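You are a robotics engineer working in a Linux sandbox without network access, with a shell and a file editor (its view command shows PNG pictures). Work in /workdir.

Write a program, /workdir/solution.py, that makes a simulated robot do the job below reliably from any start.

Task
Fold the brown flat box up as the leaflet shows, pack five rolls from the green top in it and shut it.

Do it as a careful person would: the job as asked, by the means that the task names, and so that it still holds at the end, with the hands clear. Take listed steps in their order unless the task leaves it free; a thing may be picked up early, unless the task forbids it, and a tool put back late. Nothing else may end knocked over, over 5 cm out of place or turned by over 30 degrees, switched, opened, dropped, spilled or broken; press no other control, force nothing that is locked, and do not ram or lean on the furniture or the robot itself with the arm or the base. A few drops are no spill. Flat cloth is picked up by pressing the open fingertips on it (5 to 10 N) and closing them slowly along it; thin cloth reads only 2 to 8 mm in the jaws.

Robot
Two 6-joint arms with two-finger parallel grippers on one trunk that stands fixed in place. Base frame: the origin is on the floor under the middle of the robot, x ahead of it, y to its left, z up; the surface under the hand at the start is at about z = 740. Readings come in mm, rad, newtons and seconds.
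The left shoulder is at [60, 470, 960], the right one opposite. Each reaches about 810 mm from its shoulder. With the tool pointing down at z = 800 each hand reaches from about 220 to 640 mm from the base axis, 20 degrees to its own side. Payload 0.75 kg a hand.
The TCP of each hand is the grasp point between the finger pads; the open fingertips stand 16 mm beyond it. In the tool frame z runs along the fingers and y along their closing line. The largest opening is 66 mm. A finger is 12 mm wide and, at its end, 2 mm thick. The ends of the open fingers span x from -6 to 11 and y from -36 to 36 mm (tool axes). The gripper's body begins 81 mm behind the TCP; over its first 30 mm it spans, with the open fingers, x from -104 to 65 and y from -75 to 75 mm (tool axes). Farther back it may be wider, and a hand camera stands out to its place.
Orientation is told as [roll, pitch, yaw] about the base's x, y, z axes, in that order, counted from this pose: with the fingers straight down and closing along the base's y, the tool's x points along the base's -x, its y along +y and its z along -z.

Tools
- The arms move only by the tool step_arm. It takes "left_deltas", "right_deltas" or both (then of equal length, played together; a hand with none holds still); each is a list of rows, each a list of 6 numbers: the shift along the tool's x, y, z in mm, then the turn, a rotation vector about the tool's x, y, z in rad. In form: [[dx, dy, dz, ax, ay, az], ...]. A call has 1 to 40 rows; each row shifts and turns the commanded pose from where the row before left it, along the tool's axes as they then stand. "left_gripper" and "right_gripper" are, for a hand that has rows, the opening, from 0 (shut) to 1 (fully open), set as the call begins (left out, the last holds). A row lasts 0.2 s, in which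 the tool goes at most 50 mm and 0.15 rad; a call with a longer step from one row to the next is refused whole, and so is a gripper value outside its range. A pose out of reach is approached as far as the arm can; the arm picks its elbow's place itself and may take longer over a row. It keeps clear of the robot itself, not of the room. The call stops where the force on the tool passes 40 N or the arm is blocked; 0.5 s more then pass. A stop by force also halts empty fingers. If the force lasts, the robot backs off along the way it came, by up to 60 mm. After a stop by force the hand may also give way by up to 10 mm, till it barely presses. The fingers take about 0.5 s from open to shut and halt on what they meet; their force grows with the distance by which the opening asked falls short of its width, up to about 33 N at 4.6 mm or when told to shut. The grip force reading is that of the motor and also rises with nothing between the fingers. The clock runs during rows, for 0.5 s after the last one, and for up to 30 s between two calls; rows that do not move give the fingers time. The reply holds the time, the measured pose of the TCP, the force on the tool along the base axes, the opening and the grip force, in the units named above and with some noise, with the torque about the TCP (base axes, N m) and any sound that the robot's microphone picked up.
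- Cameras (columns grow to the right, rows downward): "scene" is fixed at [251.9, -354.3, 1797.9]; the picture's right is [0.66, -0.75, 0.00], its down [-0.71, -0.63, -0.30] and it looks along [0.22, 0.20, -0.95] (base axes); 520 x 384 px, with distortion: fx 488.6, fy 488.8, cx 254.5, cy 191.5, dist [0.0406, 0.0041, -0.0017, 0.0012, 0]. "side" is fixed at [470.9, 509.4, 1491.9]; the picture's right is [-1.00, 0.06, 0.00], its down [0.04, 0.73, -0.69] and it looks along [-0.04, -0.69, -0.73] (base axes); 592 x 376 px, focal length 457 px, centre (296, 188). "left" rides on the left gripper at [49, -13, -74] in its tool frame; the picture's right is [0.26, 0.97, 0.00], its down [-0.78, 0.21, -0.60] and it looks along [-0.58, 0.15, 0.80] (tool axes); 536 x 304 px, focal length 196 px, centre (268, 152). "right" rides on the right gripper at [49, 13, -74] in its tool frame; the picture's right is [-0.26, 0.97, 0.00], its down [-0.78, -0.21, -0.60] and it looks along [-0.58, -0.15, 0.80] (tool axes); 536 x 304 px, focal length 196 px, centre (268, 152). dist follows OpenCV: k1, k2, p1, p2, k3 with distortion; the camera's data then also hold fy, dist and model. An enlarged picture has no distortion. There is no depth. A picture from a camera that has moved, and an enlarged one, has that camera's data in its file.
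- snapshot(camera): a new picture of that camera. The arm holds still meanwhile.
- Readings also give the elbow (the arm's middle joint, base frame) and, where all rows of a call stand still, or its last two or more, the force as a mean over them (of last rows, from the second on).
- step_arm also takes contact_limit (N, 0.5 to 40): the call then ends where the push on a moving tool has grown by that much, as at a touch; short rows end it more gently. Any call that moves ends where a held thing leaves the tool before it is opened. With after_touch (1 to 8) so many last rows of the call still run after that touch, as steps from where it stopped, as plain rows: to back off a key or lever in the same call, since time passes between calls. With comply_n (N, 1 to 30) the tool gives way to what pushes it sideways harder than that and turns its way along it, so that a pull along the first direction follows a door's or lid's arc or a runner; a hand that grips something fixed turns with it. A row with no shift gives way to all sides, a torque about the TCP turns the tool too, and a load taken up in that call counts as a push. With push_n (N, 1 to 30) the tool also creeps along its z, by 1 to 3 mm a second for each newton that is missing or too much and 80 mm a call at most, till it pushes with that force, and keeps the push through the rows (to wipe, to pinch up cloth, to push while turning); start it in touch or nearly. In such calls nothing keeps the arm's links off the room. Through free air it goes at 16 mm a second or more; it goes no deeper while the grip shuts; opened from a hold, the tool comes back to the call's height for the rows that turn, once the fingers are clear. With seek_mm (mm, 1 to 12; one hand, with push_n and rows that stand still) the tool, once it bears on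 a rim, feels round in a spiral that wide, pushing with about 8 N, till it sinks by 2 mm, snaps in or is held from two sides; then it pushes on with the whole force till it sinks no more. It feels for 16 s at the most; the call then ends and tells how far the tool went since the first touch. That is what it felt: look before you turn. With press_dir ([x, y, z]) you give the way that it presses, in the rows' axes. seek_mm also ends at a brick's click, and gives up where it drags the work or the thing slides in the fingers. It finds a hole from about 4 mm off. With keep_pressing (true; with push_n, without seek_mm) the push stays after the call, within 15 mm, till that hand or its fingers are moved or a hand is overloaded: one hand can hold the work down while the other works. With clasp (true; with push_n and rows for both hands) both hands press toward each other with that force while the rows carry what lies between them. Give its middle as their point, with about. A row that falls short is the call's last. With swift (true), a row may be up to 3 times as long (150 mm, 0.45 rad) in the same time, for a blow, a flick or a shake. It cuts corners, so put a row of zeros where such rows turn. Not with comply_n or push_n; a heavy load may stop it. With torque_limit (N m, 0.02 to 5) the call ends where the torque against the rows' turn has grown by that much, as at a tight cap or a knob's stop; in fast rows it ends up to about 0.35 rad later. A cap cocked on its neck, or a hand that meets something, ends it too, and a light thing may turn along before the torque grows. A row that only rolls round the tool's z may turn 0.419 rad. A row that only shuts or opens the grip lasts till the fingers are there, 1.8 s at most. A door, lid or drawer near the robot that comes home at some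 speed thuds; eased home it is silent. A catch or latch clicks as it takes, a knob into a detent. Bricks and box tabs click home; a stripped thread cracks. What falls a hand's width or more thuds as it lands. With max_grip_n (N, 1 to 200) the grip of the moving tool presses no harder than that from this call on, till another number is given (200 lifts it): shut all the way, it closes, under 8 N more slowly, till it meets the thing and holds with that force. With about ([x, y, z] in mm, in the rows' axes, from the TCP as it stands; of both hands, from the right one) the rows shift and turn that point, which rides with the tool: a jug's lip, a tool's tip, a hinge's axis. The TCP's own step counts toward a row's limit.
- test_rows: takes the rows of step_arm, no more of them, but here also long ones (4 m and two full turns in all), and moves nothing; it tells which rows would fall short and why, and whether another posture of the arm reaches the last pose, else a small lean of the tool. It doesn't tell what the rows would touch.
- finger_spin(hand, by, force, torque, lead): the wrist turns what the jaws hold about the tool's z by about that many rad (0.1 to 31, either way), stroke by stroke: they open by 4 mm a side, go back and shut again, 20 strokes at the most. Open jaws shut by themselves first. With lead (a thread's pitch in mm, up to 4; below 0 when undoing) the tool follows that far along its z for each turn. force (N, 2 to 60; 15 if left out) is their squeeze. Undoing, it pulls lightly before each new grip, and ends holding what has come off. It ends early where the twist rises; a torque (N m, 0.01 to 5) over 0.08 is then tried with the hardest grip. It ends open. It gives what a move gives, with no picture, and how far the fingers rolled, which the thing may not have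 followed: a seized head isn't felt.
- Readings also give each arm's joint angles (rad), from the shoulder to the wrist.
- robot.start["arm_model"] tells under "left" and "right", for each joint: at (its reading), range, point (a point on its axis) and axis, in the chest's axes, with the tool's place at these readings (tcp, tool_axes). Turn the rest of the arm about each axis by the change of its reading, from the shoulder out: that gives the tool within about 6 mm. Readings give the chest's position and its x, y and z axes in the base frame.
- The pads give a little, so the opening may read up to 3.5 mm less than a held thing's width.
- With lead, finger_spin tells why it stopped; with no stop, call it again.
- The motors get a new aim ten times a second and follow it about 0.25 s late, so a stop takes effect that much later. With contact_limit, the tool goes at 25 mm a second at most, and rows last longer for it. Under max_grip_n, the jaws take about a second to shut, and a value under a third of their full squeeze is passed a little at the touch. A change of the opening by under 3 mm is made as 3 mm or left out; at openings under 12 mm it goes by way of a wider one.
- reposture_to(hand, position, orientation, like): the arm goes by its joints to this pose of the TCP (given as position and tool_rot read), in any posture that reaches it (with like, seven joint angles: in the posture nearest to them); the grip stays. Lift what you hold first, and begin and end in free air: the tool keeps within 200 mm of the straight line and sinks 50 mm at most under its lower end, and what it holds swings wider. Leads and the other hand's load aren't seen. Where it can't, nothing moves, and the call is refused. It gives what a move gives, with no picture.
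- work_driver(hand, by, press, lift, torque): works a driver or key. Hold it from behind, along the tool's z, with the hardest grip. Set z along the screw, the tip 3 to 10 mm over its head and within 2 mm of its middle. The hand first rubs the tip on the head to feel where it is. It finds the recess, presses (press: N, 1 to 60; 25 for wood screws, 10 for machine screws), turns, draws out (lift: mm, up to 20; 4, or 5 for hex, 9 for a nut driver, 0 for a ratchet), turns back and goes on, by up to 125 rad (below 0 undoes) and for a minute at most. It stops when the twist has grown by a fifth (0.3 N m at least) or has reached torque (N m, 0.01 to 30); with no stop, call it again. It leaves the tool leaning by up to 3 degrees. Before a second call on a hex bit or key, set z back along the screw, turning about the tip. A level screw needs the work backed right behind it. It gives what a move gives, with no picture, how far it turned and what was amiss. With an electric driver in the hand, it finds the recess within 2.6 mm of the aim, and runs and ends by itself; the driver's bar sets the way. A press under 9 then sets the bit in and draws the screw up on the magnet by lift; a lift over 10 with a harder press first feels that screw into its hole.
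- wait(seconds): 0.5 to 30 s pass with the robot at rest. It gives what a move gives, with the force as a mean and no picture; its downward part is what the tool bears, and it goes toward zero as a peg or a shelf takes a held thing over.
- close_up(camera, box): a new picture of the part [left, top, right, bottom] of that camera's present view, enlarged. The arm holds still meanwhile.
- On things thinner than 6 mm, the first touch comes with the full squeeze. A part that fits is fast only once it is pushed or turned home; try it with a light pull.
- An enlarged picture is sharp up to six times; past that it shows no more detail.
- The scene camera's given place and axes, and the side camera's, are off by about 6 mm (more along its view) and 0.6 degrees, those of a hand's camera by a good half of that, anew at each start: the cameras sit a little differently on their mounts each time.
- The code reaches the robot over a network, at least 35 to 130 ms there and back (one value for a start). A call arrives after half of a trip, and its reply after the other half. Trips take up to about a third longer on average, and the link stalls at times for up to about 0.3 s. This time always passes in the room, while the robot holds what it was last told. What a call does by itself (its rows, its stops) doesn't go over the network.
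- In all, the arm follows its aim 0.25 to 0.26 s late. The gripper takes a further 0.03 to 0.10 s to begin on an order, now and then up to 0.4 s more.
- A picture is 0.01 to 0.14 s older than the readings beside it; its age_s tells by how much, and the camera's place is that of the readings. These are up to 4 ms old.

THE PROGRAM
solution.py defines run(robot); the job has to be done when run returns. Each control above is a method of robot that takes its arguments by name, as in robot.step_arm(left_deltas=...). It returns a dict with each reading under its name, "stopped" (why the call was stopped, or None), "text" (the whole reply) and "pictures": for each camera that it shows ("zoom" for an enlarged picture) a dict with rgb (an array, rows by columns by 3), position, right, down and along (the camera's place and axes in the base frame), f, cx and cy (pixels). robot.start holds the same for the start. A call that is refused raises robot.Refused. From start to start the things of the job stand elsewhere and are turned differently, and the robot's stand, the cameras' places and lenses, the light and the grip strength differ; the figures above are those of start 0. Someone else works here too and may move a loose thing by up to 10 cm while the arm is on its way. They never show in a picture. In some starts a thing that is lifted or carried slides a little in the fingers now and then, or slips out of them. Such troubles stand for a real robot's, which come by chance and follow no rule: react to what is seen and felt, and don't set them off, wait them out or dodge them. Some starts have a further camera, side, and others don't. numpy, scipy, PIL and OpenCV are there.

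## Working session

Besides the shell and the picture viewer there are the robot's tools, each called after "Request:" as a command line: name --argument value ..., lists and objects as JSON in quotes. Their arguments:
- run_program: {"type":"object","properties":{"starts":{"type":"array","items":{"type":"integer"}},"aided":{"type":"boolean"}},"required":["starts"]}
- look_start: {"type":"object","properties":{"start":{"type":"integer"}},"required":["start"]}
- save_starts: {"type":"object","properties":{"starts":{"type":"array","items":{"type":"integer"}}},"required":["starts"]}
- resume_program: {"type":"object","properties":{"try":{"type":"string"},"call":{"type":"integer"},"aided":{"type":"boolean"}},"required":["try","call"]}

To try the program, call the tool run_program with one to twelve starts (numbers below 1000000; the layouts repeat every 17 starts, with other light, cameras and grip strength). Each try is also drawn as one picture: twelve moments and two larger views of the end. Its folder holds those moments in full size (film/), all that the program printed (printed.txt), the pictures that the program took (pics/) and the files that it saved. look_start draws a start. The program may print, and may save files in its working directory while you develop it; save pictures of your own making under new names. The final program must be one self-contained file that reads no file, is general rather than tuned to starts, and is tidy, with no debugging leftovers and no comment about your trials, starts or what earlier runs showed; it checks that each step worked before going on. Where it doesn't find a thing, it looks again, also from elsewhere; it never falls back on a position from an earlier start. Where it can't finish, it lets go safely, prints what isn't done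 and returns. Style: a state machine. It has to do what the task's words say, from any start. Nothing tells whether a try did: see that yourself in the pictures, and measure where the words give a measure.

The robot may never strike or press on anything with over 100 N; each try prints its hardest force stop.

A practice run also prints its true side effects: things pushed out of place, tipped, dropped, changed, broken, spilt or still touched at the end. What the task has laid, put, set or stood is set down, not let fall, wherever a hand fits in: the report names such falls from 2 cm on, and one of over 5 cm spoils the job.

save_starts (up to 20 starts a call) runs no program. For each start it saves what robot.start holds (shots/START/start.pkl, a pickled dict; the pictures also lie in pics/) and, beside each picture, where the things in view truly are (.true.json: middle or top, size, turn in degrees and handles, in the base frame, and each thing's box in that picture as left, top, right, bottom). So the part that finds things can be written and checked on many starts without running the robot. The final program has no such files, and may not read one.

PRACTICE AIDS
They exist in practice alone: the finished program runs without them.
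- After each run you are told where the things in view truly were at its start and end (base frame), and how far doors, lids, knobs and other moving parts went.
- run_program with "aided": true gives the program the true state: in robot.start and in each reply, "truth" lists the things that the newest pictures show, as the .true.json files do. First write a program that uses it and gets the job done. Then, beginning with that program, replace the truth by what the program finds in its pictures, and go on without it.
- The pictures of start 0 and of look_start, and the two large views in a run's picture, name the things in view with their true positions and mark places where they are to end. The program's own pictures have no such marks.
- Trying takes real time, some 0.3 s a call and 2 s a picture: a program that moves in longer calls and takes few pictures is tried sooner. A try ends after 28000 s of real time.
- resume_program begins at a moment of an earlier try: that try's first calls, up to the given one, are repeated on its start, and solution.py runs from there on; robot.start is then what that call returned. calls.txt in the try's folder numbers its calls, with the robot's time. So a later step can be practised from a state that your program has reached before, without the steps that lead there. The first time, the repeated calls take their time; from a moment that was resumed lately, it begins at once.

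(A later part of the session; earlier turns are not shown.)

```bash
cd /workdir; head -c 29000 src/6_job.py
```

```text
# ------------------------------------------------------------------------------------------------------------- job

PARKED = {"left": frame(DOWN, (300, 430, 1000)), "right": frame(DOWN, (300, -600, 1000))}
SIDES_PLACE = on_table(420, -255)
FOLDING_PLACE = on_table(414, -110)
PACKING_PLACE = on_table(395, 60)
ROLL_AREA = (220, -260), (700, 340)
ROLL_SEATS = (((52, -38), 90), ((-52, -38), 90), ((52, 30), 90), ((-52, 30), 90), ((0, -4), 0))
EARS = {end: [f"{side} {end} ear" for side in ("near", "far")] for end in ("back", "front")}
LOCKED = {**front_folds(90, 180), "near side": 89, "far side": 89, "near front ear": 90, "far front ear": 90}


def options_for(name, low=0, high=100):
    return [{name: fold} for fold in range(low, high + 1, 3)]


class Job:
    """The state machine. Each state does one step, checks it and gives the next state."""

    def __init__(self, robot):
        self.robot, self.world = robot, World()
        self.left, self.right = (Hand(name, robot, self.world) for name in ("left", "right"))
        self.left.other, self.right.other = self.right, self.left
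        self.scene = View("scene", robot.start["pictures"]["scene"])
        self.rolls, self.green, self.packed = [], None, []
        self.pinning = None
        self.clicks = 0

    # ---- looking

    def park(self, *hands):
        for hand in hands or (self.left, self.right):
            if apart(hand.goal, PARKED[hand.name])[0] > 20:
                hand.travel(PARKED[hand.name], OPEN, above=230)

    def scene_view(self, points=None):
        """A picture from the scene camera, enlarged to the part that holds the points if there are any."""
        if points is None:
            picture = self.robot.snapshot(camera="scene")["pictures"]["scene"]
        else:
            self.scene.pose = self.world.camera(self.scene)
            at = self.scene.project(points)
            part = np.clip([*at.min(0), *at.max(0)], 0, [*self.scene.size] * 2)
            picture = self.robot.close_up(camera="scene", box=[int(v) for v in part])["pictures"]["zoom"]
        view = View("scene", picture)
        view.pose = self.world.camera(view)
        return view

    def locate(self, yaws):
        """Finds the box anywhere in the scene camera's picture."""
        self.park()
        view = self.scene_view()
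        near = self.world.x[:2] if self.world.x[:2].any() else vec(450, -200)
        place, quality = find_box(view, self.world.folds(), near, yaws)
        if quality < 0.3:
            raise Setback("the box is not in the picture")
        for index, (value, sigma) in enumerate(zip(place, (20, 20, 0.06))):
            self.world.reset(index, value, sigma)
        self.world.see(view)

    def observe(self, hand, options=(), slack=4.0):
        """Looks at the box with a hand's camera; it may have slid by about `slack` since the last look."""
        self.world.loosen(slack, slack / 4)
        view = hand.look()
        if not (self.world.see(view, options) or self.world.see(view, options, reach=40)):
            raise Setback("the box does not look as expected")

    def look_from(self, hand, pose, options=(), slack=4.0, above=110):
        pose = within_reach(hand.name, pose)
        if pose is None:
            raise Setback("the box is out of reach")
        hand.travel(pose, OPEN, above)
        self.observe(hand, options, slack)

    def calibrate(self, hand, centre, views):
        """Looks at the box in several postures, which tells how far off the arm's joints read."""
        for offset, toward, tilt, spin in views:
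            tip = apply(self.world.box(), centre) + offset
            back = unit((SHOULDER[hand.name] - tip) * (1, 1, 0))
            while spare_reach(hand.name, pointing(tip, toward, tilt, spin)) < 20:
                tip = tip + 10 * back
            self.look_from(hand, pointing(tip, toward, tilt, spin), slack=0.3)

    def list_rolls(self):
        """Finds the rolls on the green top and maps where the top is free."""
        self.park(self.left)
        view = self.scene_view(level_grid(*ROLL_AREA, 60, TABLE_Z).reshape(-1, 3))
        self.rolls = [roll for roll in find_rolls(view, *ROLL_AREA) if not self.in_box(roll)]
        grid = level_grid(*ROLL_AREA, 5, TABLE_Z)
        card, seen = view.from_above(view.card, grid)
        green = (card < -0.3) & seen
        for roll in self.rolls:
            green |= np.linalg.norm(grid[..., :2] - roll, axis=2) < ROLL_RADIUS + 14
        green = cv2.morphologyEx(green.astype(np.uint8), cv2.MORPH_CLOSE, np.ones((3, 3), np.uint8))
        margin = 5 * cv2.distanceTransform(green, cv2.DIST_L2, 5)
        self.green = [grid[margin > least][:, :2] for least in (ROLL_RADIUS + 8, ROLL_RADIUS - 5)]

    def in_box(self, point):
        return (np.abs(apply(inverse(self.world.box()), vec(*point, 0))[:2]) < (106, 81)).all()

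    # ---- holding and shifting the box

    def pin(self, hand):
        """Holds the base down with a hand's open fingertips, leaning away from the other hand."""
        if self.pinning is hand:
            return
        self.unpin()
        y, toward = (-30, 90) if hand is self.right else (45, -70)

        def pose(height):
            return self.world.box() @ pointing(vec(0, y, height + 2.3), toward, 30, 180)

        hand.travel(pose(85), 50)
        self.observe(hand)
        hand.move([pose(10)], step=25, settle=1)
        self.pinning = hand
        hand.send(hand.plan([pose(2)], 4, 0.1) + hand.plan([pose(1)], 0.3, 0.1, 22))

    def unpin(self):
        hand, self.pinning = self.pinning, None
        if hand:
            start = hand.goal
            hand.send(hand.plan([up(5) @ start], 2, 0.1) + hand.plan([up(95) @ start], 30, 0.1))

    def drag_blank(self):
        """Shifts the flat blank, with the fingertips pressed on it, until its near side lies handy."""
        hand = self.right

        def pose(height, by=0.0):
            return shift(by, 0, 0) @ self.world.box() @ pointing(vec(0, -40, height))

        for _ in range(3):
            nearest = apply(self.world.box(), np.vstack(list(CORNERS.values())))[:, 0].min()
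            by = max(266 - apply(self.world.box(), vec(-160, 0, 0))[0], min(200 - nearest, 0))
            if -30 < by < 10:
                return
            self.look_from(hand, pose(70))
            hand.move([pose(10)], step=20)
            hand.send(hand.plan([pose(2)], 4, 0.1) + hand.plan([pose(1)], 0.5, 0.1, 10)
                      + hand.plan([pose(1, by)], 12, 0.05, 10) + hand.plan([pose(5, by)], 2, 0.1)
                      + hand.plan([pose(70, by)], 30, 0.1))
            self.locate(self.world.x[2] + np.radians(np.arange(-20, 21, 4)))

    def bring(self, goal, mm=14, degrees=4):
        """Slides the box by its near side wall until it stands at the goal."""
        hand = self.right
        for _ in range(3):
            distance, angle = apart(self.world.box(), goal)
            if distance < mm and angle < degrees:
                return
            self.unpin()
            self.park(self.left)
            across, fold = Across(hand, "near side"), max(self.world.fold("near side"), 84)

            def pose(width, lift=0.0):
                return up(lift) @ across.middle(36 * xz(fold) - HALF * EZ, fold - 90, width)

            hand.travel(pose(40, 45), 40)
            self.observe(hand)
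            hand.move([pose(40)], step=15, settle=1)
            hand.push([pose(2)], 0)
            start = self.world.box()
            path = [between(start, goal, k) @ inverse(start) @ pose(2, 1.5) for k in np.linspace(0, 1, 6)]
            hand.push(path + [up(-1.5) @ path[-1]], step=20, twist=0.06)
            self.world.moved_to(goal)
            hand.set_width(40, rows=1)
            hand.move([pose(40, 70)])
            self.observe(hand, slack=8)
        raise Setback("the box does not come to its place")

    def hold_front(self, along, lean):
        """Takes the locked front wall in the left hand's jaws."""
        hand = self.left
        across = Across(hand, "front", along, lean)
        hand.travel(across.middle(vec(-3.5, 0, 75), 0, 36), 36)
        self.observe(hand)
        hand.move([across.middle(vec(-3.5, 0, 14), 0, 36)], step=15, settle=1)
        hand.set_width(0)
        if not 5 < hand.width < 14:
            raise Setback("the front wall is not in the jaws")

    def let_front_go(self):
        self.left.set_width(34)
        self.left.move([up(65) @ self.left.goal])

    # ---- folding

    def fold_flap(self, name, enough, last):
        """Folds a flap over with the right hand, pass by pass, until it stays up by itself."""
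        hand, reached = self.right, 0.0
        for _ in range(8):
            across = Across(hand, name, FLAP_ALONG[name])
            self.look_from(hand, across.inner(vec(-45, 0, 110), 0, OPEN) @ shift(80, 0, 0), options_for(name), 10)
            if self.world.fold(name) >= enough - (6 if reached > last - 5 else 0):
                return
            work = FlapPass(across, name)
            hand.move([work.over(70), work.over()], work.width)
            self.observe(hand, slack=0.5)
            work = FlapPass(across, name)
            work.land()
            reached = work.fold(last)
            self.world.expect({name: max(rest_after(reached), work.start)}, 10)
            self.world.expect({ear: self.world.fold(ear) for ear in carried_by([name]) - {name}}, 1.5)
        raise Setback(f"the {name} does not stay up")

    def fold_ear(self, name):
        """Draws an ear in with the right hand, pass by pass, until it stays in by itself."""
        hand, side = self.right, PANELS[name][0]
        for _ in range(5):
            work = EarPass(hand, name)
            self.look_from(hand, work.over(95), options_for(name, -3, 99), 6)
            if self.world.fold(name) > 61:
                return
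            work = EarPass(hand, name)
            hand.move([work.over(66)], 64)
            self.observe(hand, slack=0.5)
            self.world.expect({name: EarPass(hand, name).fold()}, 8)
            self.world.expect({side: self.world.fold(side) - 2}, 3)
        raise Setback(f"the {name} does not stay in")

    def sweep_ear(self, hand, name, last):
        """Turns an ear in with the shut fingers while the other hand holds the box."""
        first = max(self.world.fold(name) - 12, -5)
        height = 30
        spin = min((90, -90), key=lambda s: hand.wrist_turn(ear_pose(hand, name, 90, height, s)))

        def pose(fold, gap=0.0):
            return ear_pose(hand, name, fold, height, spin, gap)

        hand.travel(up(50) @ pose(first, 8), 0)
        self.observe(hand, slack=1)
        hand.move([pose(first, 8)], step=15, settle=1)
        hand.push([pose(fold) for fold in np.linspace(first, last, 12)], step=8)
        hand.push([pose(last + 6)], step=8)
        rest = rest_after(last)
        hand.push([pose(fold) for fold in np.linspace(last, rest - 12, 6)] + [up(50) @ pose(rest - 12)], step=15)
        self.world.expect({name: max(rest, first)}, 6)

    def look_at_front(self, above=110):
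        """Gives the folds of the front wall and of its lip, the rim with the inner wall."""
        across = Across(self.left, "front")
        options = [front_folds(front, lip) for front in range(0, 93, 6) for lip in range(0, 121, 8)]
        self.look_from(self.left, across.outer(vec(95, 0, 115), -20) @ shift(45, 0, 0),
                       options + [front_folds(90, 180)], above=above)
        return max(self.world.fold("front"), 0), max(self.world.fold("rim") + self.world.fold("inner"), 0)

    def lift_lip(self):
        """Wedges the outer finger under the lip's edge and turns the lip up."""
        hand = self.left
        across = Across(hand, "front")
        hand.travel(across.outer(vec(135, 0, 40), -20), OPEN)
        self.observe(hand, slack=0.5)
        hand.move([across.outer(vec(125, 0, 15), -20), across.outer(vec(118, 0, 4), -20)], step=12, settle=2)
        for out, step in ((116, 2), (104, 3)):
            hand.push([across.outer(vec(out, 0, PRESSED), -20)], step=step, press=3, at=across.side * OPEN / 2)

        def on_lip(r, fold, roll):
            return across.outer(WALL * EX + r * xz(fold), roll)

        hand.push([on_lip(51, fold, np.interp(fold, (20, 70), (-20, 0))) for fold in (5, 10, 15, 25, 35, 45, 55, 68)],
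                  step=3)
        hand.push([on_lip(53, 50, -10), on_lip(62, 40, -15), on_lip(72, 30, -25), on_lip(85, 30, -25)], step=8)
        self.world.expect(front_folds(0, 28), 10)

    def lift_front(self, front, lip):
        """Goes under the raised lip and carries the front wall upright."""
        hand = self.left
        across = Across(hand, "front")

        def outer(point):
            return across.outer(point, -35)

        depth = min((lip_point(front, lip, 57.5)[2] - 2) / sin(50), 32)
        path = [lip_point(front + b, l, 57.5) - depth * xz(max(front + b + l, 50)) for b, l in ((0, lip), (0, 35), (5, 50))]
        hand.travel(outer(path[0] + vec(45, 0, 25)), OPEN)
        hand.move([outer(path[0] + vec(20, 0, 1)), outer(path[0] + vec(4, 0, 0))], step=10, settle=1)
        rise = ((10, 45, 20), (20, 42, 14), (35, 38, 14), (50, 36, 14), (65, 36, 14), (80, 36, 14), (94, 36, 14))
        path += [lip_point(*stage) for stage in rise if stage[0] > front + 5]
        hand.push([outer(point) for point in path], step=5)
        back = lip_point(70, 30, 14), lip_point(50, 25, 14), lip_point(45, 22, 14, 25), lip_point(45, 22, 70, 45)
        hand.push([outer(point) for point in back], step=10)
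        self.world.expect(front_folds(40, 24), 10)

    def hold_side(self, name, press=0):
        """Takes a side wall in the right hand's jaws and holds it a little past upright."""
        hand, box = self.right, self.world.box()
        hand.move([up(max(TABLE_Z + 90 - hand.goal[2, 3], 0)) @ hand.goal, side_pose(box, name, 30, 90, 8, 45)],
                  44, FULL_GRIP, step=25)
        hand.move([side_pose(box, name, 30, 90, 8)], step=15, settle=1)
        hand.push([side_pose(box, name, 30, 90, 4)] + [side_pose(box, name, 30, 94)] * 2, 0)
        if press:
            hand.push([side_pose(box, name, 29.5, 94)], step=0.2, press=press)

    def let_side_go(self, name):
        hand, box = self.right, self.world.box()
        hand.push([side_pose(box, name, 30, 92)])
        hand.set_width(30, rows=1)
        hand.move([side_pose(box, name, 30, 90, 0, 50)])

    def roll_lip_over(self, front, lip):
        """Pushes the front wall up against the ears, sets the sides upright and squeezes the lip down inside."""
        hand = self.left
        across = Across(hand, "front", -35, -10)

        def pose(point, roll, width):
            return across.inner(point + 3 * xz(roll), roll, width)

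        hand.travel(pose(lip_point(front, lip, 70, 50), -48, 40), 40, above=150)
        self.unpin()
        self.hold_side("near side", press=7)
        hand.move([pose(lip_point(front, lip, 38, 30), -48, 40), pose(lip_point(front, lip, 33, 8), -48, 40)],
                  step=15, settle=1)
        for stages, width in ((((front, lip, -48), (max(front, 65), max(lip, 25), -42), (85, max(lip, 30), -36)), 40),
                              (((92, max(lip, 40), -32), (92, max(lip, 60), -30)), 50), (((92, 82, -28),), 50)):
            hand.push([pose(lip_point(b, l, 33), roll, width) for b, l, roll in stages], width,
                      step=4, settle=1, tolerance=2)
        self.let_side_go("near side")
        self.hold_side("far side")
        self.let_side_go("far side")
        self.world.expect({**LOCKED, **front_folds(90, 82)}, 3)
        self.observe(self.right)
        for fold, roll, r, press in ((92, -25, 38, 4), (112, -20, 40, 6), (130, -12, 43, 7), (145, -5, 47, 7),
                                     (156, 0, 51, 7), (168, 2, 52, 5), (180, 2, 52, 4)):
            point = lip_point(90, fold, r) + 3 * xz(roll) * np.clip((150 - fold) / 40, 0, 1)
            width = (HALF - point[0]) / cos(roll)
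            hand.push([across.inner(point, roll, width)], width if fold < 180 else 0, FULL_GRIP, step=4, twist=0.06,
                      press=press, at=-across.side * width / 2 * (fold < 150))
        self.world.expect(LOCKED, 2)

    def click_tabs(self):
        """Squeezes the two front walls together and rocks them until the tabs have clicked into the base."""
        hand = self.left
        across = Across(hand, "front", -40, -22)

        def pose(width, height, roll):
            return across.middle(vec(-3.5, 0, height), roll, width)

        if hand.heard.count("click") < 2:
            hand.set_width(36, grip=FULL_GRIP)
            hand.move([pose(36, 22, -6)], step=15, settle=1)
            hand.set_width(0, rows=3)
            for roll in (0, 5, 10, 15, 18):
                hand.push([pose(10, 22, roll)], twist=0.03, press=6)
                if hand.heard.count("click") >= 2:
                    break
        hand.push([pose(10, 22, 0)], press=2)
        hand.set_width(40)
        hand.move([pose(40, 80, 0)])

    # ---- rolls

    def pick_roll(self, hand, index):
        """Takes a roll up from the top; gives the tilt at which it is held."""
        others = self.rolls[:index] + self.rolls[index + 1:]
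        for _ in range(4):
            hold = roll_hold(hand.name, self.rolls[index], others)
            if hold is None:
                raise Setback("a roll is out of reach")
            aimed = self.rolls[index]
            hand.travel(up(45) @ roll_pose(aimed, *hold), OPEN, above=100)
            seen = [roll for roll in find_rolls(hand.look(), aimed - 110, aimed + 110, cell=1.0)
                    if all(np.linalg.norm(roll - other) > 25 for other in others) and not self.in_box(roll)]
            if not seen:
                raise Setback("a roll is not where it was")
            self.rolls[index] = min(seen, key=lambda roll: np.linalg.norm(roll - aimed))
            if np.linalg.norm(self.rolls[index] - aimed) < 20:
                break
        pose = roll_pose(self.rolls[index], *hold)
        hand.move([up(22) @ pose], settle=1, tolerance=2)
        hand.move([pose], step=15, settle=1)
        hand.set_width(0)
        if not 48 < hand.width < 57:
            raise Setback("the roll is not in the jaws")
        hand.carrying = True
        return hold[1]

    @staticmethod
    def put_roll(hand, pose, above):
        hand.travel(up(above - 20) @ pose, above=above + 20, settle=1, tolerance=2)
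        if hand.width < 46:
            raise Setback("the roll has slipped from the jaws")
        hand.move([up(1) @ pose], step=15, settle=1)
        hand.carrying = False
        hand.set_width(60, rows=1)
        hand.move([up(above) @ pose])

    def shift_roll(self, hand, index, allowed, cost):
        """Carries a roll low over the top to the best of the allowed spots that is free."""
        others = self.rolls[:index] + self.rolls[index + 1:]
        spots = [spot for area in self.green for spot in sorted(filter(allowed, area), key=cost)
                 if all(np.linalg.norm(spot - other) > 63 for other in others)]
        if not spots:
            raise Setback("there is no free spot for a roll")
        tilt = self.pick_roll(hand, index)
        for spot in spots:
            hold = roll_hold(hand.name, spot, others, [tilt])
            if hold:
                self.put_roll(hand, roll_pose(spot, *hold), 45)
                self.rolls[index] = spot
                return
        raise Setback("there is no free spot for a roll")

    @staticmethod
    def is_aside(point, margin=0):
        return (point - margin > (270, 190)).all() and np.linalg.norm(point - SHOULDER["left"][:2]) + margin < 582

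    def put_rolls_aside(self):
        """Brings all rolls on the top to the left, off the place where the box is folded and near the left hand."""
        for index in sorted(range(len(self.rolls)), key=lambda i: -self.rolls[i][1]):
            if self.is_aside(self.rolls[index]):
                continue
            left, right = (np.linalg.norm(self.rolls[index] - SHOULDER[name][:2]) for name in ("left", "right"))
            if left > max(right, 680):
                self.park(self.left)
                self.shift_roll(self.right, index, lambda spot: spot[0] > 330,
                                lambda spot: np.linalg.norm(spot - (380, -10)))
                self.park(self.right)
            self.shift_roll(self.left, index, lambda spot: self.is_aside(spot, 12), lambda spot: 5 * spot[1] + spot[0])

    # ---- states

    def survey(self):
        self.locate(np.radians(np.arange(-180, 180, 4)))
        self.calibrate(self.right, vec(0, -70, 0), (((-60, -50, 115), 80, 0, 0), ((-20, 70, 95), 110, 20, -90),
                                                    ((-100, 40, 95), -140, 18, -130)))
        self.park(self.right)
        self.calibrate(self.left, vec(0, 150, 0), (((-20, 90, 115), -80, 20, 0), ((-90, 70, 95), -60, 15, -45),
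                                                   ((20, 70, 90), -70, 35, 50)))
        return "clear"

    def clear(self):
        for _ in range(3):
            self.list_rolls()
            if len(self.rolls) < ROLLS:
                raise Setback(f"only {len(self.rolls)} rolls are to be seen")
            if all(self.is_aside(roll) for roll in self.rolls):
                return "near_side"
            self.put_rolls_aside()
        raise Setback("the rolls do not stay aside")

    def near_side(self):
        self.park(self.left)
        if self.world.fold("near side") < 30:
            self.drag_blank()
        self.fold_flap("near side", 78, 148)
        return "far_side"

    def far_side(self):
        self.bring(SIDES_PLACE)
        self.fold_flap("far side", 78, 148)
        return "ears"

    def ears(self):
        for name in ("near front ear", "far front ear", "far back ear", "near back ear"):
            if self.world.fold(name) <= 61:
                self.bring(SIDES_PLACE, 35, 12)
                self.fold_ear(name)
        return "front_wall"

    def front_wall(self):
        self.bring(FOLDING_PLACE, 20, 6)
        self.pin(self.right)
        for _ in range(5):
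            front, lip = self.look_at_front()
            if front > 26:
                return "lock"
            if lip_point(front, lip, 57.5)[2] < 14:
                self.lift_lip()
            else:
                self.lift_front(front, lip)
        raise Setback("the front wall does not stay up")

    def lock(self):
        front, lip = self.world.fold("front"), self.world.fold("rim") + self.world.fold("inner")
        self.left.heard = ""
        if lip < 150:
            self.roll_lip_over(front, lip)
        self.click_tabs()
        self.clicks += self.left.heard.count("click")
        front, lip = self.look_at_front()
        if front < 84 or lip < 150 or self.clicks < 2:
            raise Setback("the front wall has not locked")
        self.world.expect(LOCKED, 1)
        return "lid_flaps"

    def lid_flaps(self):
        self.park(self.left)
        for name, enough, last in (("near wing", 85, 165), ("far wing", 85, 165), ("tuck", 55, 125)):
            if self.world.fold(name) < enough:
                self.bring(on_table(418, -110), 60 if name != "near wing" or self.world.x[0] > 408 else 8, 10)
                self.fold_flap(name, enough, last)
        return "open_lid"

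    def open_lid(self):
        self.bring(FOLDING_PLACE, 30, 10)
        self.right.travel(self.world.box() @ pointing(vec(0, -220, 110), 90, 20), OPEN)
        self.hold_front(-40, -22)
        for name in EARS["back"]:
            self.sweep_ear(self.right, name, 168)
        self.right.travel(self.world.box() @ pointing(vec(0, -220, 110), 90, 20), OPEN)
        start, held = self.world.box(), self.left.goal
        self.left.push([up(1) @ between(start, PACKING_PLACE, k) @ inverse(start) @ held for k in (0.3, 0.6, 1)],
                       step=15, settle=1)
        self.world.moved_to(PACKING_PLACE)
        self.let_front_go()
        self.crease_back()
        return "pack"

    def crease_back(self):
        """Tips the empty box forward, goes under the lid and raises it once, so that it stays off the top."""
        left, right = self.left, self.right
        self.hold_front(0, 0)
        across, box, held = Across(right, "back"), self.world.box(), left.goal
        right.travel(across.inner(vec(250, 0, 40), -45, 20), 20)

        def tipped(angle):
            return box @ about(vec(0, 83, 0), turn_deg(-EX, angle)) @ inverse(box) @ held

        left.push([tipped(angle) for angle in (5, 10, 17)], twist=0.06)
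        right.push([paddle(across, back, lid, width=20) for back, lid in ((14, 0), (20, 2), (25, 4))], step=16)
        left.push([tipped(angle) for angle in (12, 6, 0)], twist=0.06, press=3)
        rise = (33, 7), (42, 9), (52, 11), (62, 12), (72, 12), (80, 12)
        right.push([paddle(across, back, lid, width=20) for back, lid in rise], step=14)
        right.push([paddle(across, back, lid, width=20) for back, lid in rise[-2::-1] + ((22, 3), (12, 0))]
                   + [across.inner(vec(260, 0, 45), -45, 20)], step=20)
        self.let_front_go()
        self.world.expect({"back": 24, "lid": 0}, 8)
        self.look_at_lid()

    def look_at_lid(self):
        options = [{"back": back, "lid": lid} for back in range(0, 91, 3) for lid in range(-8, 25, 4)]
        self.look_from(self.right, self.world.box() @ pointing(vec(-60, -360, 190), 75, 20), options, above=180)

    def pack(self):
        hand = self.left
        while len(self.packed) < ROLLS:
            seat, toward = next(entry for entry in ROLL_SEATS if entry[0] not in self.packed)
            self.look_from(hand, self.world.box() @ pointing(vec(-30, 110, 110), -70, 10))
            self.pick_roll(hand, 0)
            box = self.world.box()
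            poses = [roll_pose(apply(box, vec(*seat, 0))[:2], bearing(box[:, 0]) + way, 0, TABLE_Z + CARD)
                     for way in (toward, toward + 180)]
            self.rolls.pop(0)
            self.put_roll(hand, min(poses, key=hand.wrist_turn), 70)
            self.packed.append(seat)
        return "shut"

    def shut(self):
        left, right = self.left, self.right
        self.look_at_lid()
        front, back = Across(left, "front"), Across(right, "back")
        self.look_from(left, poke(front, 125, 80, -35))
        left.move([poke(front, 100, 42), poke(front, 83, 42)], 0, step=12, settle=1)
        low = self.world.fold("back") + 0.7 * self.world.fold("lid") - 9
        right.travel(back.inner(vec(260, 0, 45), -45, 20), 20, above=150)
        right.move([paddle(back, low, 0, width=20)], step=16)
        rise = [stage for stage in ((25, 4), (33, 7), (42, 9), (52, 11), (62, 12), (72, 12), (82, 12), (90, 13))
                if stage[0] > low + 5]
        right.push([paddle(back, *stage, width=np.interp(stage[0], (25, 55), (20, OPEN))) for stage in rise], OPEN,
                   step=14)
        for stages in (((22, 122), (29, 100), (35, 76)), ((40, 58), (46, 53)), ((54, 47), (60, 49)), ((66, 48),)):
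            right.push([paddle(back, 90, lid, at) for lid, at in stages], step=8, settle=1)
        tuck = self.world.fold("tuck")
        left.move([poke(front, 115, 50), poke(front, 115, 105), poke(front, *tuck_face(24, tuck, 32, 10))],
                  step=15, settle=1)
        for folds in ((tuck, 80, 95), (112,)):
            left.push([poke(front, *tuck_face(24, fold, 32)) for fold in folds], step=6, settle=1)
        for rise, fold, r in ((20, 110, 30), (16, 107, 28), (12, 103, 23)):
            right.push([paddle(back, 90, 90 - rise, 48)], step=2, settle=1, press=3, at=-back.side * OPEN / 2)
            left.push([poke(front, *tuck_face(rise, fold, r))], step=4)
        left.move([poke(front, 100, 68), poke(front, 130, 100)], step=15)
        for lid, press in ((84, 5), (89, 8)):
            right.push([paddle(back, 90, lid, 48)], step=2, press=press, at=-back.side * OPEN / 2)
        off = paddle(back, 90, 86, 48)
        right.send(right.plan([off], 1, 0.1) + right.plan([off @ shift(0, 0, -70)], 20, 0.1))
        self.world.expect({"back": 89, "lid": 88, "tuck": 91, "near wing": 90, "far wing": 90,
                           "near back ear": 90, "far back ear": 90}, 2)
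        return "check"

    def check(self):
        self.park(self.right)
        hand = self.left
        self.look_from(hand, self.world.box() @ pointing(vec(-30, 150, 110), -70, 10), options_for("lid", 30, 92))
        for x in (0,):
            def pose(height):
                return self.world.box() @ pointing(vec(x, 55, height), 0, 0, 90)
            hand.travel(pose(80), 50)
            hand.move([pose(66)], step=10, settle=1)
            hand.push([pose(56)], step=2, press=10)
            hand.send(hand.plan([pose(60)], 2, 0.1) + hand.plan([pose(110)], 25, 0.1))
        self.look_from(hand, self.world.box() @ pointing(vec(-30, 150, 110), -70, 10), options_for("lid", 30, 92))
        self.park()
        return "done"

    def let_go(self):
       
```

```bash
cd /workdir; tail -n 45 src/6_job.py; cat src/3_world.py; cat src/dev.py; cat build.py; cat r.sh l.sh ed.py
```

```text
        """Opens both hands and lifts them clear."""
        self.pinning = None
        for hand in (self.left, self.right):
            hand.drop_plans()
            if hand.pose[2, 3] < TABLE_Z + 130:
                hand.set_width(min(max(hand.width + 12, 30), OPEN), grip=FULL_GRIP)
                hand.move([hand.pose @ shift(0, 0, -75)], step=15)

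    def recover(self):
        self.let_go()
        self.locate(self.world.x[2] + np.radians(np.arange(-45, 46, 3)))


STEPS = {
    "survey": "finding the box",
    "clear": "putting the rolls aside",
    "near_side": "folding up the near side",
    "far_side": "folding up the far side",
    "ears": "turning in the ears",
    "front_wall": "folding up the front wall",
    "lock": "locking the front wall",
    "lid_flaps": "folding the lid's flaps",
    "open_lid": "creasing the back wall",
    "pack": "packing the rolls",
    "shut": "shutting the lid",
    "check": "pressing the lid home",
}
TRIES = 4


def run(robot, job=None, state="survey"):
    job = job or Job(robot)
    setbacks, upset = dict.fromkeys(STEPS, 0), False
    while state != "done" and setbacks[state] < TRIES:
        try:
            if upset:
                job.recover()
            state, upset = getattr(job, state)(), False
        except (Setback, robot.Refused) as trouble:
            print(f"Setback in {STEPS[state]}: {trouble}")
            setbacks[state], upset = setbacks[state] + 1, True
    if state == "done":
        print("The box is folded, packed with five rolls and shut.")
    else:
        print("Not done:", ", ".join(list(STEPS.values())[list(STEPS).index(state):]))
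# ----------------------------------------------------------------------------------------------------------- world

PLACE = slice(0, 3)
FOLDS = slice(3, 17)
FIXED_CAMERA = {"scene": slice(17, 23), "side": slice(23, 29)}
JOINT_OFFSET = {"left": slice(29, 35), "right": slice(35, 41)}
PLAY = {"left": slice(41, 47), "right": slice(47, 53)}
MOUNT_TURN = {"left": slice(53, 56), "right": slice(56, 59)}
PLAY_SIGMA = vec(0.6, 0.6, 0.6, 0.002, 0.002, 0.002)


def fold_index(name):
    return FOLDS.start + HINGES.index(name)


class World:
    """Kalman estimate of the box's place and folds, of the arms' joint offsets and of the cameras' mounts."""

    def __init__(self):
        self.x, sigma = np.zeros(59), np.zeros(59)
        sigma[PLACE], sigma[FOLDS] = (30, 30, 0.1), 0.05
        for part in FIXED_CAMERA.values():
            sigma[part] = (6, 6, 10, 0.01, 0.01, 0.01)
        for hand in SHOULDER:
            sigma[JOINT_OFFSET[hand]] = (0.015, 0.015, 0.02, 0.04, 0.04, 0.04)
            sigma[PLAY[hand]], sigma[MOUNT_TURN[hand]] = PLAY_SIGMA, 0.005
        self.cov = np.diag(sigma ** 2)

    def box(self, x=None):
        return on_table(*(self.x if x is None else x)[PLACE])

    def folds(self, x=None):
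        return dict(zip(HINGES, (self.x if x is None else x)[FOLDS]))

    def fold(self, name):
        return self.x[fold_index(name)]

    def reset(self, index, value, sigma):
        self.x[index] = value
        self.cov[index, :] = self.cov[:, index] = 0
        self.cov[index, index] = sigma ** 2

    def expect(self, folds, sigma):
        for name, angle in folds.items():
            self.reset(fold_index(name), angle, sigma)

    def loosen(self, mm, degrees):
        self.cov[PLACE, PLACE] += np.diag(vec(mm, mm, math.radians(degrees)) ** 2)

    def moved_to(self, box):
        self.x[PLACE] = *box[:2, 3], math.radians(bearing(box[:, 0]))
        self.loosen(8, 3)

    def tool(self, hand, q, x=None):
        return arm_frames(hand, q + (self.x if x is None else x)[JOINT_OFFSET[hand]])[-1]

    def camera(self, view, x=None):
        x = self.x if x is None else x
        if view.name in FIXED_CAMERA:
            return view.given @ nudge(x[FIXED_CAMERA[view.name]])
        return (self.tool(view.name, view.joints, x) @ nudge(x[PLAY[view.name]])
                @ about(TIP, turn(x[MOUNT_TURN[view.name]])) @ view.mount)

    def box_in(self, view, x=None):
        return inverse(self.camera(view, x)) @ self.box(x)

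    def fit(self, view, x, reaches, panels):
        """The estimate and its covariance after fitting these panels' outline from x on; None without enough of it."""
        parts = [PLACE, FOLDS] + [table[view.name] for table in (FIXED_CAMERA, JOINT_OFFSET, PLAY, MOUNT_TURN)
                                  if view.name in table]
        steps, prior = np.diag(np.sqrt(np.diag(self.cov)) * 1e-3), np.linalg.inv(self.cov)
        for reach in reaches:
            placed, frames = self.box_in(view, x), panel_frames(self.folds(x))
            outline = Outline(view, placed, frames, reach, panels)
            if outline.count < 12:
                return None
            misfit, jac = outline.misfit(placed, frames), np.zeros((outline.count, len(x)))
            for part in parts:
                for i in np.flatnonzero(steps.diagonal()[part] > (1e-4 if part is FOLDS else 0)) + part.start:
                    y = x + steps[i]
                    moved = (placed, panel_frames(self.folds(y))) if part is FOLDS else (self.box_in(view, y), frames)
                    jac[:, i] = (outline.misfit(*moved) - misfit) / steps[i, i]
            x, info = robust_step(misfit, jac, x, self.x, prior, max(reach / 4, 0.4), 0.5)
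        cov = np.linalg.inv(info)
        return x, (cov + cov.T) / 2

    def see(self, view, options=(), reach=12):
        """Takes in a picture of the box, choosing among the options for unsure folds; tells whether the model fits it."""
        if view.name in PLAY:
            for i, sigma in enumerate(PLAY_SIGMA):
                self.reset(PLAY[view.name].start + i, 0.0, sigma)
        steady = [name for name in PANELS if not options or name not in carried_by(options[0])]
        x = (self.fit(view, self.x, [r for r in (40, 24, 12, 6) if r <= reach], steady) or [self.x])[0]
        trials = []
        for option in likely_folds(view, self.box_in(view, x), self.folds(x), options) if options else [{}]:
            trial, guess = copy.deepcopy(self), x.copy()
            trial.expect(option, 20.0)
            guess[FOLDS] = np.where([name in option for name in HINGES], trial.x[FOLDS], x[FOLDS])
            fitted = trial.fit(view, guess, (8, 4, 2, 1.5), PANELS)
            if fitted:
                seen = view, self.box_in(view, fitted[0]), panel_frames(self.folds(fitted[0]))
                trials.append((edge_support(*seen), outline_clash(*seen), fitted))
        if not trials:
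            return False
        (shown, lacking), clash, fitted = max(trials, key=lambda trial: trial[0] @ EDGE_WORTH)
        if clash > 0.25 or lacking > 0.4 * shown:
            return False
        self.x, self.cov = fitted
        for name in options[0] if options else ():
            if self.cov[fold_index(name), fold_index(name)] > 9:
                self.expect({name: self.fold(name)}, 3.0)
        view.pose = self.camera(view)
        return True
# ================= DEV HOOKS =================
import sys,pickle,base64,zlib,time,traceback,copy
np.set_printoptions(linewidth=200,suppress=True,precision=1)
SHORT={'right side':'near side','left side':'far side','right front ear':'near front ear','left front ear':'far front ear','right back ear':'near back ear','left back ear':'far back ear','front wall':'front','wall top':'rim','inner wall':'inner','back wall':'back','lid':'lid','lid flap':'tuck','right lid wing':'near wing','left lid wing':'far wing'}
def truth(reply):
    out={}
    for t in reply.get('truth',None) or []:
        n=t['name']
        if n=='brown flat box': out['box']=(*t['centre'],(t['yaw']+360)%360-180,t['tilt'])
        elif 'now' in t and n.startswith('brown'): out[SHORT.get(n[15:],n[15:])]=t['now']
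        elif n=='roll': out.setdefault('rolls',[]).append((*t['centre'],t.get('tilt',0)))
    return out
def brief(n): return ''.join(w[0] for w in n.split()).upper() if ' ' in n else n
LOGF=open('log.txt','w'); LOOKF=open('looks.pkl','wb'); MARKS={}; G={}
def log(*a): print(*a,file=LOGF); LOGF.flush()
def where():
    f=sys._getframe(2); names=[]
    while f and len(names)<2:
        n=f.f_code.co_name
        if n not in ('send','push','move','settle','set_width','travel','g','dev_send','look','observe','look_from','dev_see','wrapped','<lambda>','scene_view'): names.append(f'{n}:{f.f_lineno}')
        f=f.f_back
    return names[0]
def tline(tr):
    b=tr.get('box')
    return ' '.join(f'{brief(k)}={v:.0f}' for k,v in sorted(tr.items()) if k not in('box','rolls') and abs(v)>0.6)+(f' box {b[0]:.0f} {b[1]:.0f} {b[3]:.0f}'+(f' UP {b[2]:.0f} {b[4]}' if b[2]>742 or b[4]>1 else '') if b else '')
class Counted:
    def __init__(self,robot,n=0): self._r=robot; self.n=n; self.start=robot.start; self.Refused=robot.Refused; self.last=robot.start; self.picture=None
    def __getattr__(self,k):
        f=getattr(self._r,k)
        def g(**kw):
            self.n+=1
            r=self.last=f(**kw)
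            if 'left_ft_force' in r:
                if r['stopped']: log('   stop; forces before',G.get('F'),'after',r['left_ft_force'],r['right_ft_force'])
                G['F']=r['left_ft_force'],r['right_ft_force']
            if k in('snapshot','close_up'): self.picture=list(r['pictures'].values())[0]
            if k=='step_arm':
                name='left' if 'left_deltas' in kw else 'right'; job=G['job']; hand=getattr(job,name)
                q=joints_for(name,pose_read(r,name),hand.aim); q=hand.q if q is None else q
                B=inverse(job.world.box()); T=B@job.world.tool(name,q); w=r[name+'_width']
                tip=apply(T,TIP); miss=tip-apply(B@hand.goal,TIP); F=B[:3,:3]@np.array(r[name+'_ft_force'])
                f0=lambda v:','.join(f'{x:.0f}' for x in v)
                extra=' '.join(f'[{kk[:60]}: {str(v)[:75]}]' for kk,v in r.items() if (kk not in self.start and kk!='truth' and 'joints allow' not in kk and 'mean force' not in kk and 'stops so far' not in kk and 'stopped in' not in kk) or (kk=='stopped' and v))
                log(f"{self.n} {r['t']:.0f}s {where()} {name[0].upper()}{len(kw[name+'_deltas'])} tip {f0(tip)} miss {f0(miss)} w{w:.0f} g{r[name+'_grasp_force']:.0f} F{f0(F)} |",tline(truth(r)),extra)
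            return r
        return g
_see=World.see
def dev_see(self,view,options=(),reach=12):
    R=G['robot']; tr=truth(R.last); before=dict(x=self.x.copy(),cov=self.cov.copy()); t0=time.time()
    ok=_see(self,view,options,reach); f=self.folds(); b=tr.get('box')
    p={k:(cv2.imencode('.png',np.ascontiguousarray(v[:,:,::-1]))[1] if k=='rgb' else v) for k,v in R.picture.items()}
    pickle.dump(dict(n=R.n,where=where(),name=view.name,picture=p,joints=view.joints,mount=getattr(view,'mount',None),options=list(options),reach=reach,truth=tr,ok=ok,after=self.x.copy(),**before),LOOKF); LOOKF.flush()
    errs=' '.join(f'{brief(k)}={f[k]:.0f}/{tr[k]:.0f}' for k in HINGES if k in tr and (abs(f[k]-tr[k])>3 or (options and k in options[0]))) if tr else ' '.join(f'{brief(k)}={v:.0f}' for k,v in f.items() if abs(v)>0.6)
    log(f"{R.n} SEE {view.name} {where()} {'ok' if ok else 'FAIL'} clash {outline_clash(view,self.box_in(view),panel_frames(f)):.2f} {time.time()-t0:.1f}s box",
        f'{self.x[0]:.0f} {self.x[1]:.0f} {math.degrees(self.x[2]):.1f}', 'err',vec(self.x[0]-b[0],self.x[1]-b[1],math.degrees(self.x[2])-b[3]) if b else '',errs)
    if OPTS.get('truth') and tr:
        bad={k:tr[k] for k in HINGES if k in tr and abs(f[k]-tr[k])>5}
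        if bad or not ok:
            self.x,self.cov=before['x'],before['cov']
            self.expect({k:tr[k] for k in HINGES if k in tr and (abs(tr[k]-self.fold(k))>2 or k in bad)},1.0)
            if b and not ok and view.name!='scene':
                for i,(v,s) in enumerate(((b[0],3),(b[1],3),(math.radians(b[3]),0.02))): self.reset(i,v,s)
            ok2=_see(self,view,(),reach); log('    truth used',list(bad),ok2); ok=ok2 or bool(b)
    return ok
World.see=dev_see
def snapshot_job(job):
    d={k:v for k,v in job.__dict__.items() if k not in('robot','world','left','right','scene','pinning')}
    hands={h.name:{k:v for k,v in h.__dict__.items() if k not in('robot','world','other')} for h in (job.left,job.right)}
    scene={k:v for k,v in job.scene.__dict__.items() if not(isinstance(v,np.ndarray) and v.size>100)}
    return copy.deepcopy(dict(job=d,hands=hands,world=job.world.__dict__,scene=scene,pinning=job.pinning.name if job.pinning else None))
def restore_job(m,robot):
    job=Job.__new__(Job); job.__dict__.update(m['job']); job.robot=robot; job.world=World(); job.world.__dict__.update(m['world'])
    for n,d in m['hands'].items():
        h=Hand.__new__(Hand); h.__dict__.update(d); h.robot,h.world=robot,job.world; setattr(job,n,h)
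    job.left.other,job.right.other=job.right,job.left
    job.scene=View.__new__(View); job.scene.__dict__.update(m['scene']); job.pinning=getattr(job,m['pinning']) if m['pinning'] else None
    return job
def fingerprint(r):
    if 'right_position' in r: return np.array([*r['left_position'],*r['right_position'],r['t']])
    p=list(r['pictures'].values())[0]; return np.array([*p['position'],p['f'],p['cx'],p['cy'],p['rgb'].mean()])
def mark(label,state=None):
    key=f"{label}.{G['robot'].n}"; MARKS[key]=dict(snapshot_job(G['job']),call=G['robot'].n,state=state or label,print=fingerprint(G['robot'].last))
    pickle.dump(MARKS,open('marks.pkl','wb')); log('=== MARK',key,f"real {time.time()-G['t0']:.0f}")
class Enough(Exception): pass
def wrap_state(name):
    f=getattr(Job,name)
    def wrapped(self):
        mark(name)
        if name==OPTS.get('stop'): raise Enough()
        try: return f(self)
        except (Setback,G['robot'].Refused) as e:
            log('!!! SETBACK',name,e,' <- '.join(f'{x.name}:{x.lineno}' for x in traceback.extract_tb(e.__traceback__)[:0:-1]))
            G['setbacks']=G.get('setbacks',0)+1
            if G['setbacks']>int(OPTS.get('setbacks',99)): raise Enough()
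            raise
    setattr(Job,name,wrapped)
def shot(name,centre=(0,0,30),half=190):
    job=G['job']; job.scene_view(apply(job.world.box(),[np.array(centre)+half*vec(np.cos(a),np.sin(a),0) for a in np.arange(0,6.28,0.5)]))
    cv2.imwrite(name+'.png',G['robot'].picture['rgb'][:,:,::-1]); log('SHOT',name,tline(truth(G['robot'].last)),np.round(truth(G['robot'].last).get('rolls',[])).tolist())
real_run=run
def run(robot):
    G['t0']=time.time()
    for n in STEPS: wrap_state(n)
    if STATE:
        m=min(pickle.loads(zlib.decompress(base64.b64decode(STATE))),key=lambda m:np.abs(m.get('print',0)-fingerprint(robot.start)).sum()); R=G['robot']=Counted(robot,m['call']); job=restore_job(m,R); state=OPTS.get('state',m['state'])
    else:
        R=G['robot']=Counted(robot); job=Job(R); state='survey'
    G['job']=job
    try:
        if 'experiment' in globals(): experiment(job)
        else: real_run(R,job,state)
    except Enough: pass
    except Exception: log(traceback.format_exc()[-700:]); print(traceback.format_exc()[-300:])
    shot('end'); log('END real',round(time.time()-G['t0']),'offsets',*(np.degrees(job.world.x[s]) for s in JOINT_OFFSET.values()))
    print('calls',R.n,'setbacks',G.get('setbacks',0)); print(' '*2600)
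#!/usr/bin/env python3
"""build.py final | dev [RUN@label] [K=V ...]"""
import sys,glob,pickle,base64,zlib,os
args=sys.argv[1:]
parts=[open(f).read().strip('\n') for f in sorted(glob.glob('/workdir/src/[0-9]_*.py'))]
src='\n\n\n'.join(parts)+'\n'
open('/workdir/tmp/sol.py','w').write(src)
if not args: sys.exit()
if args[0]=='dev':
    state=None; opts={}; ms=[]
    for a in args[1:]:
        if '=' in a: k,v=a.split('=',1); opts[k]=v
        elif '@' in a:
            run,label=a.split('@'); run,_,st=run.partition('/'); d=glob.glob(f'/workdir/runs/{int(run):03d}_'+(f'start{st}' if st else '*'))[0]
            marks=pickle.load(open(d+'/marks.pkl','rb'))
            key=[k for k in marks if k==label] or [k for k in marks if k.startswith(label)]
            m=marks[key[0]]; print('resume',d.split('/')[-1],key[0],m['call'])
            ms.append(m); state=base64.b64encode(zlib.compress(pickle.dumps(ms))).decode()
    src+=f'\n\nSTATE={state!r}\nOPTS={opts!r}\n'+open('/workdir/src/dev.py').read()
    if 'extra' in opts: src+='\n\n'+open('/workdir/src/'+opts['extra']+'.py').read()
open('/workdir/solution.py','w').write(src)
#!/bin/bash
# r.sh [pattern] [cols] [tail]: all starts of the newest run
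n=$(ls /workdir/runs | sort | tail -1 | cut -d_ -f1)
for d in /workdir/runs/${RUN:-$n}_*; do echo "#### $(basename $d)"; grep -E "${1:-MARK|SETBACK|END|Error|SHOT}" $d/log.txt | cut -c1-${2:-200} | tail -${3:-1000}; done
#!/bin/bash
# l.sh START [grep-pattern] [cols]
d=$(ls -d /workdir/runs/*_start$1 | sort | tail -1); echo $d; grep -E "${2:-.}" $d/log.txt | cut -c1-${3:-190}
"""usage in heredoc: from ed import *; sub(file, old, new)"""
import glob
def sub(n,old,new,count=1):
    p=glob.glob(f'/workdir/src/{n}*.py')[0]; s=open(p).read()
    assert s.count(old)>=1, ('missing',n,old[:80])
    assert count!=1 or s.count(old)==1, ('many',n,old[:80])
    open(p,'w').write(s.replace(old,new))
def cut(n,start,end,new):
    """replace from start up to (not including) end"""
    p=glob.glob(f'/workdir/src/{n}*.py')[0]; s=open(p).read()
    assert s.count(start)==1, ('start',s.count(start),start)
    i=s.index(start); j=s.index(end,i+len(start)) if end else len(s)
    open(p,'w').write(s[:i]+new+s[j:])
```

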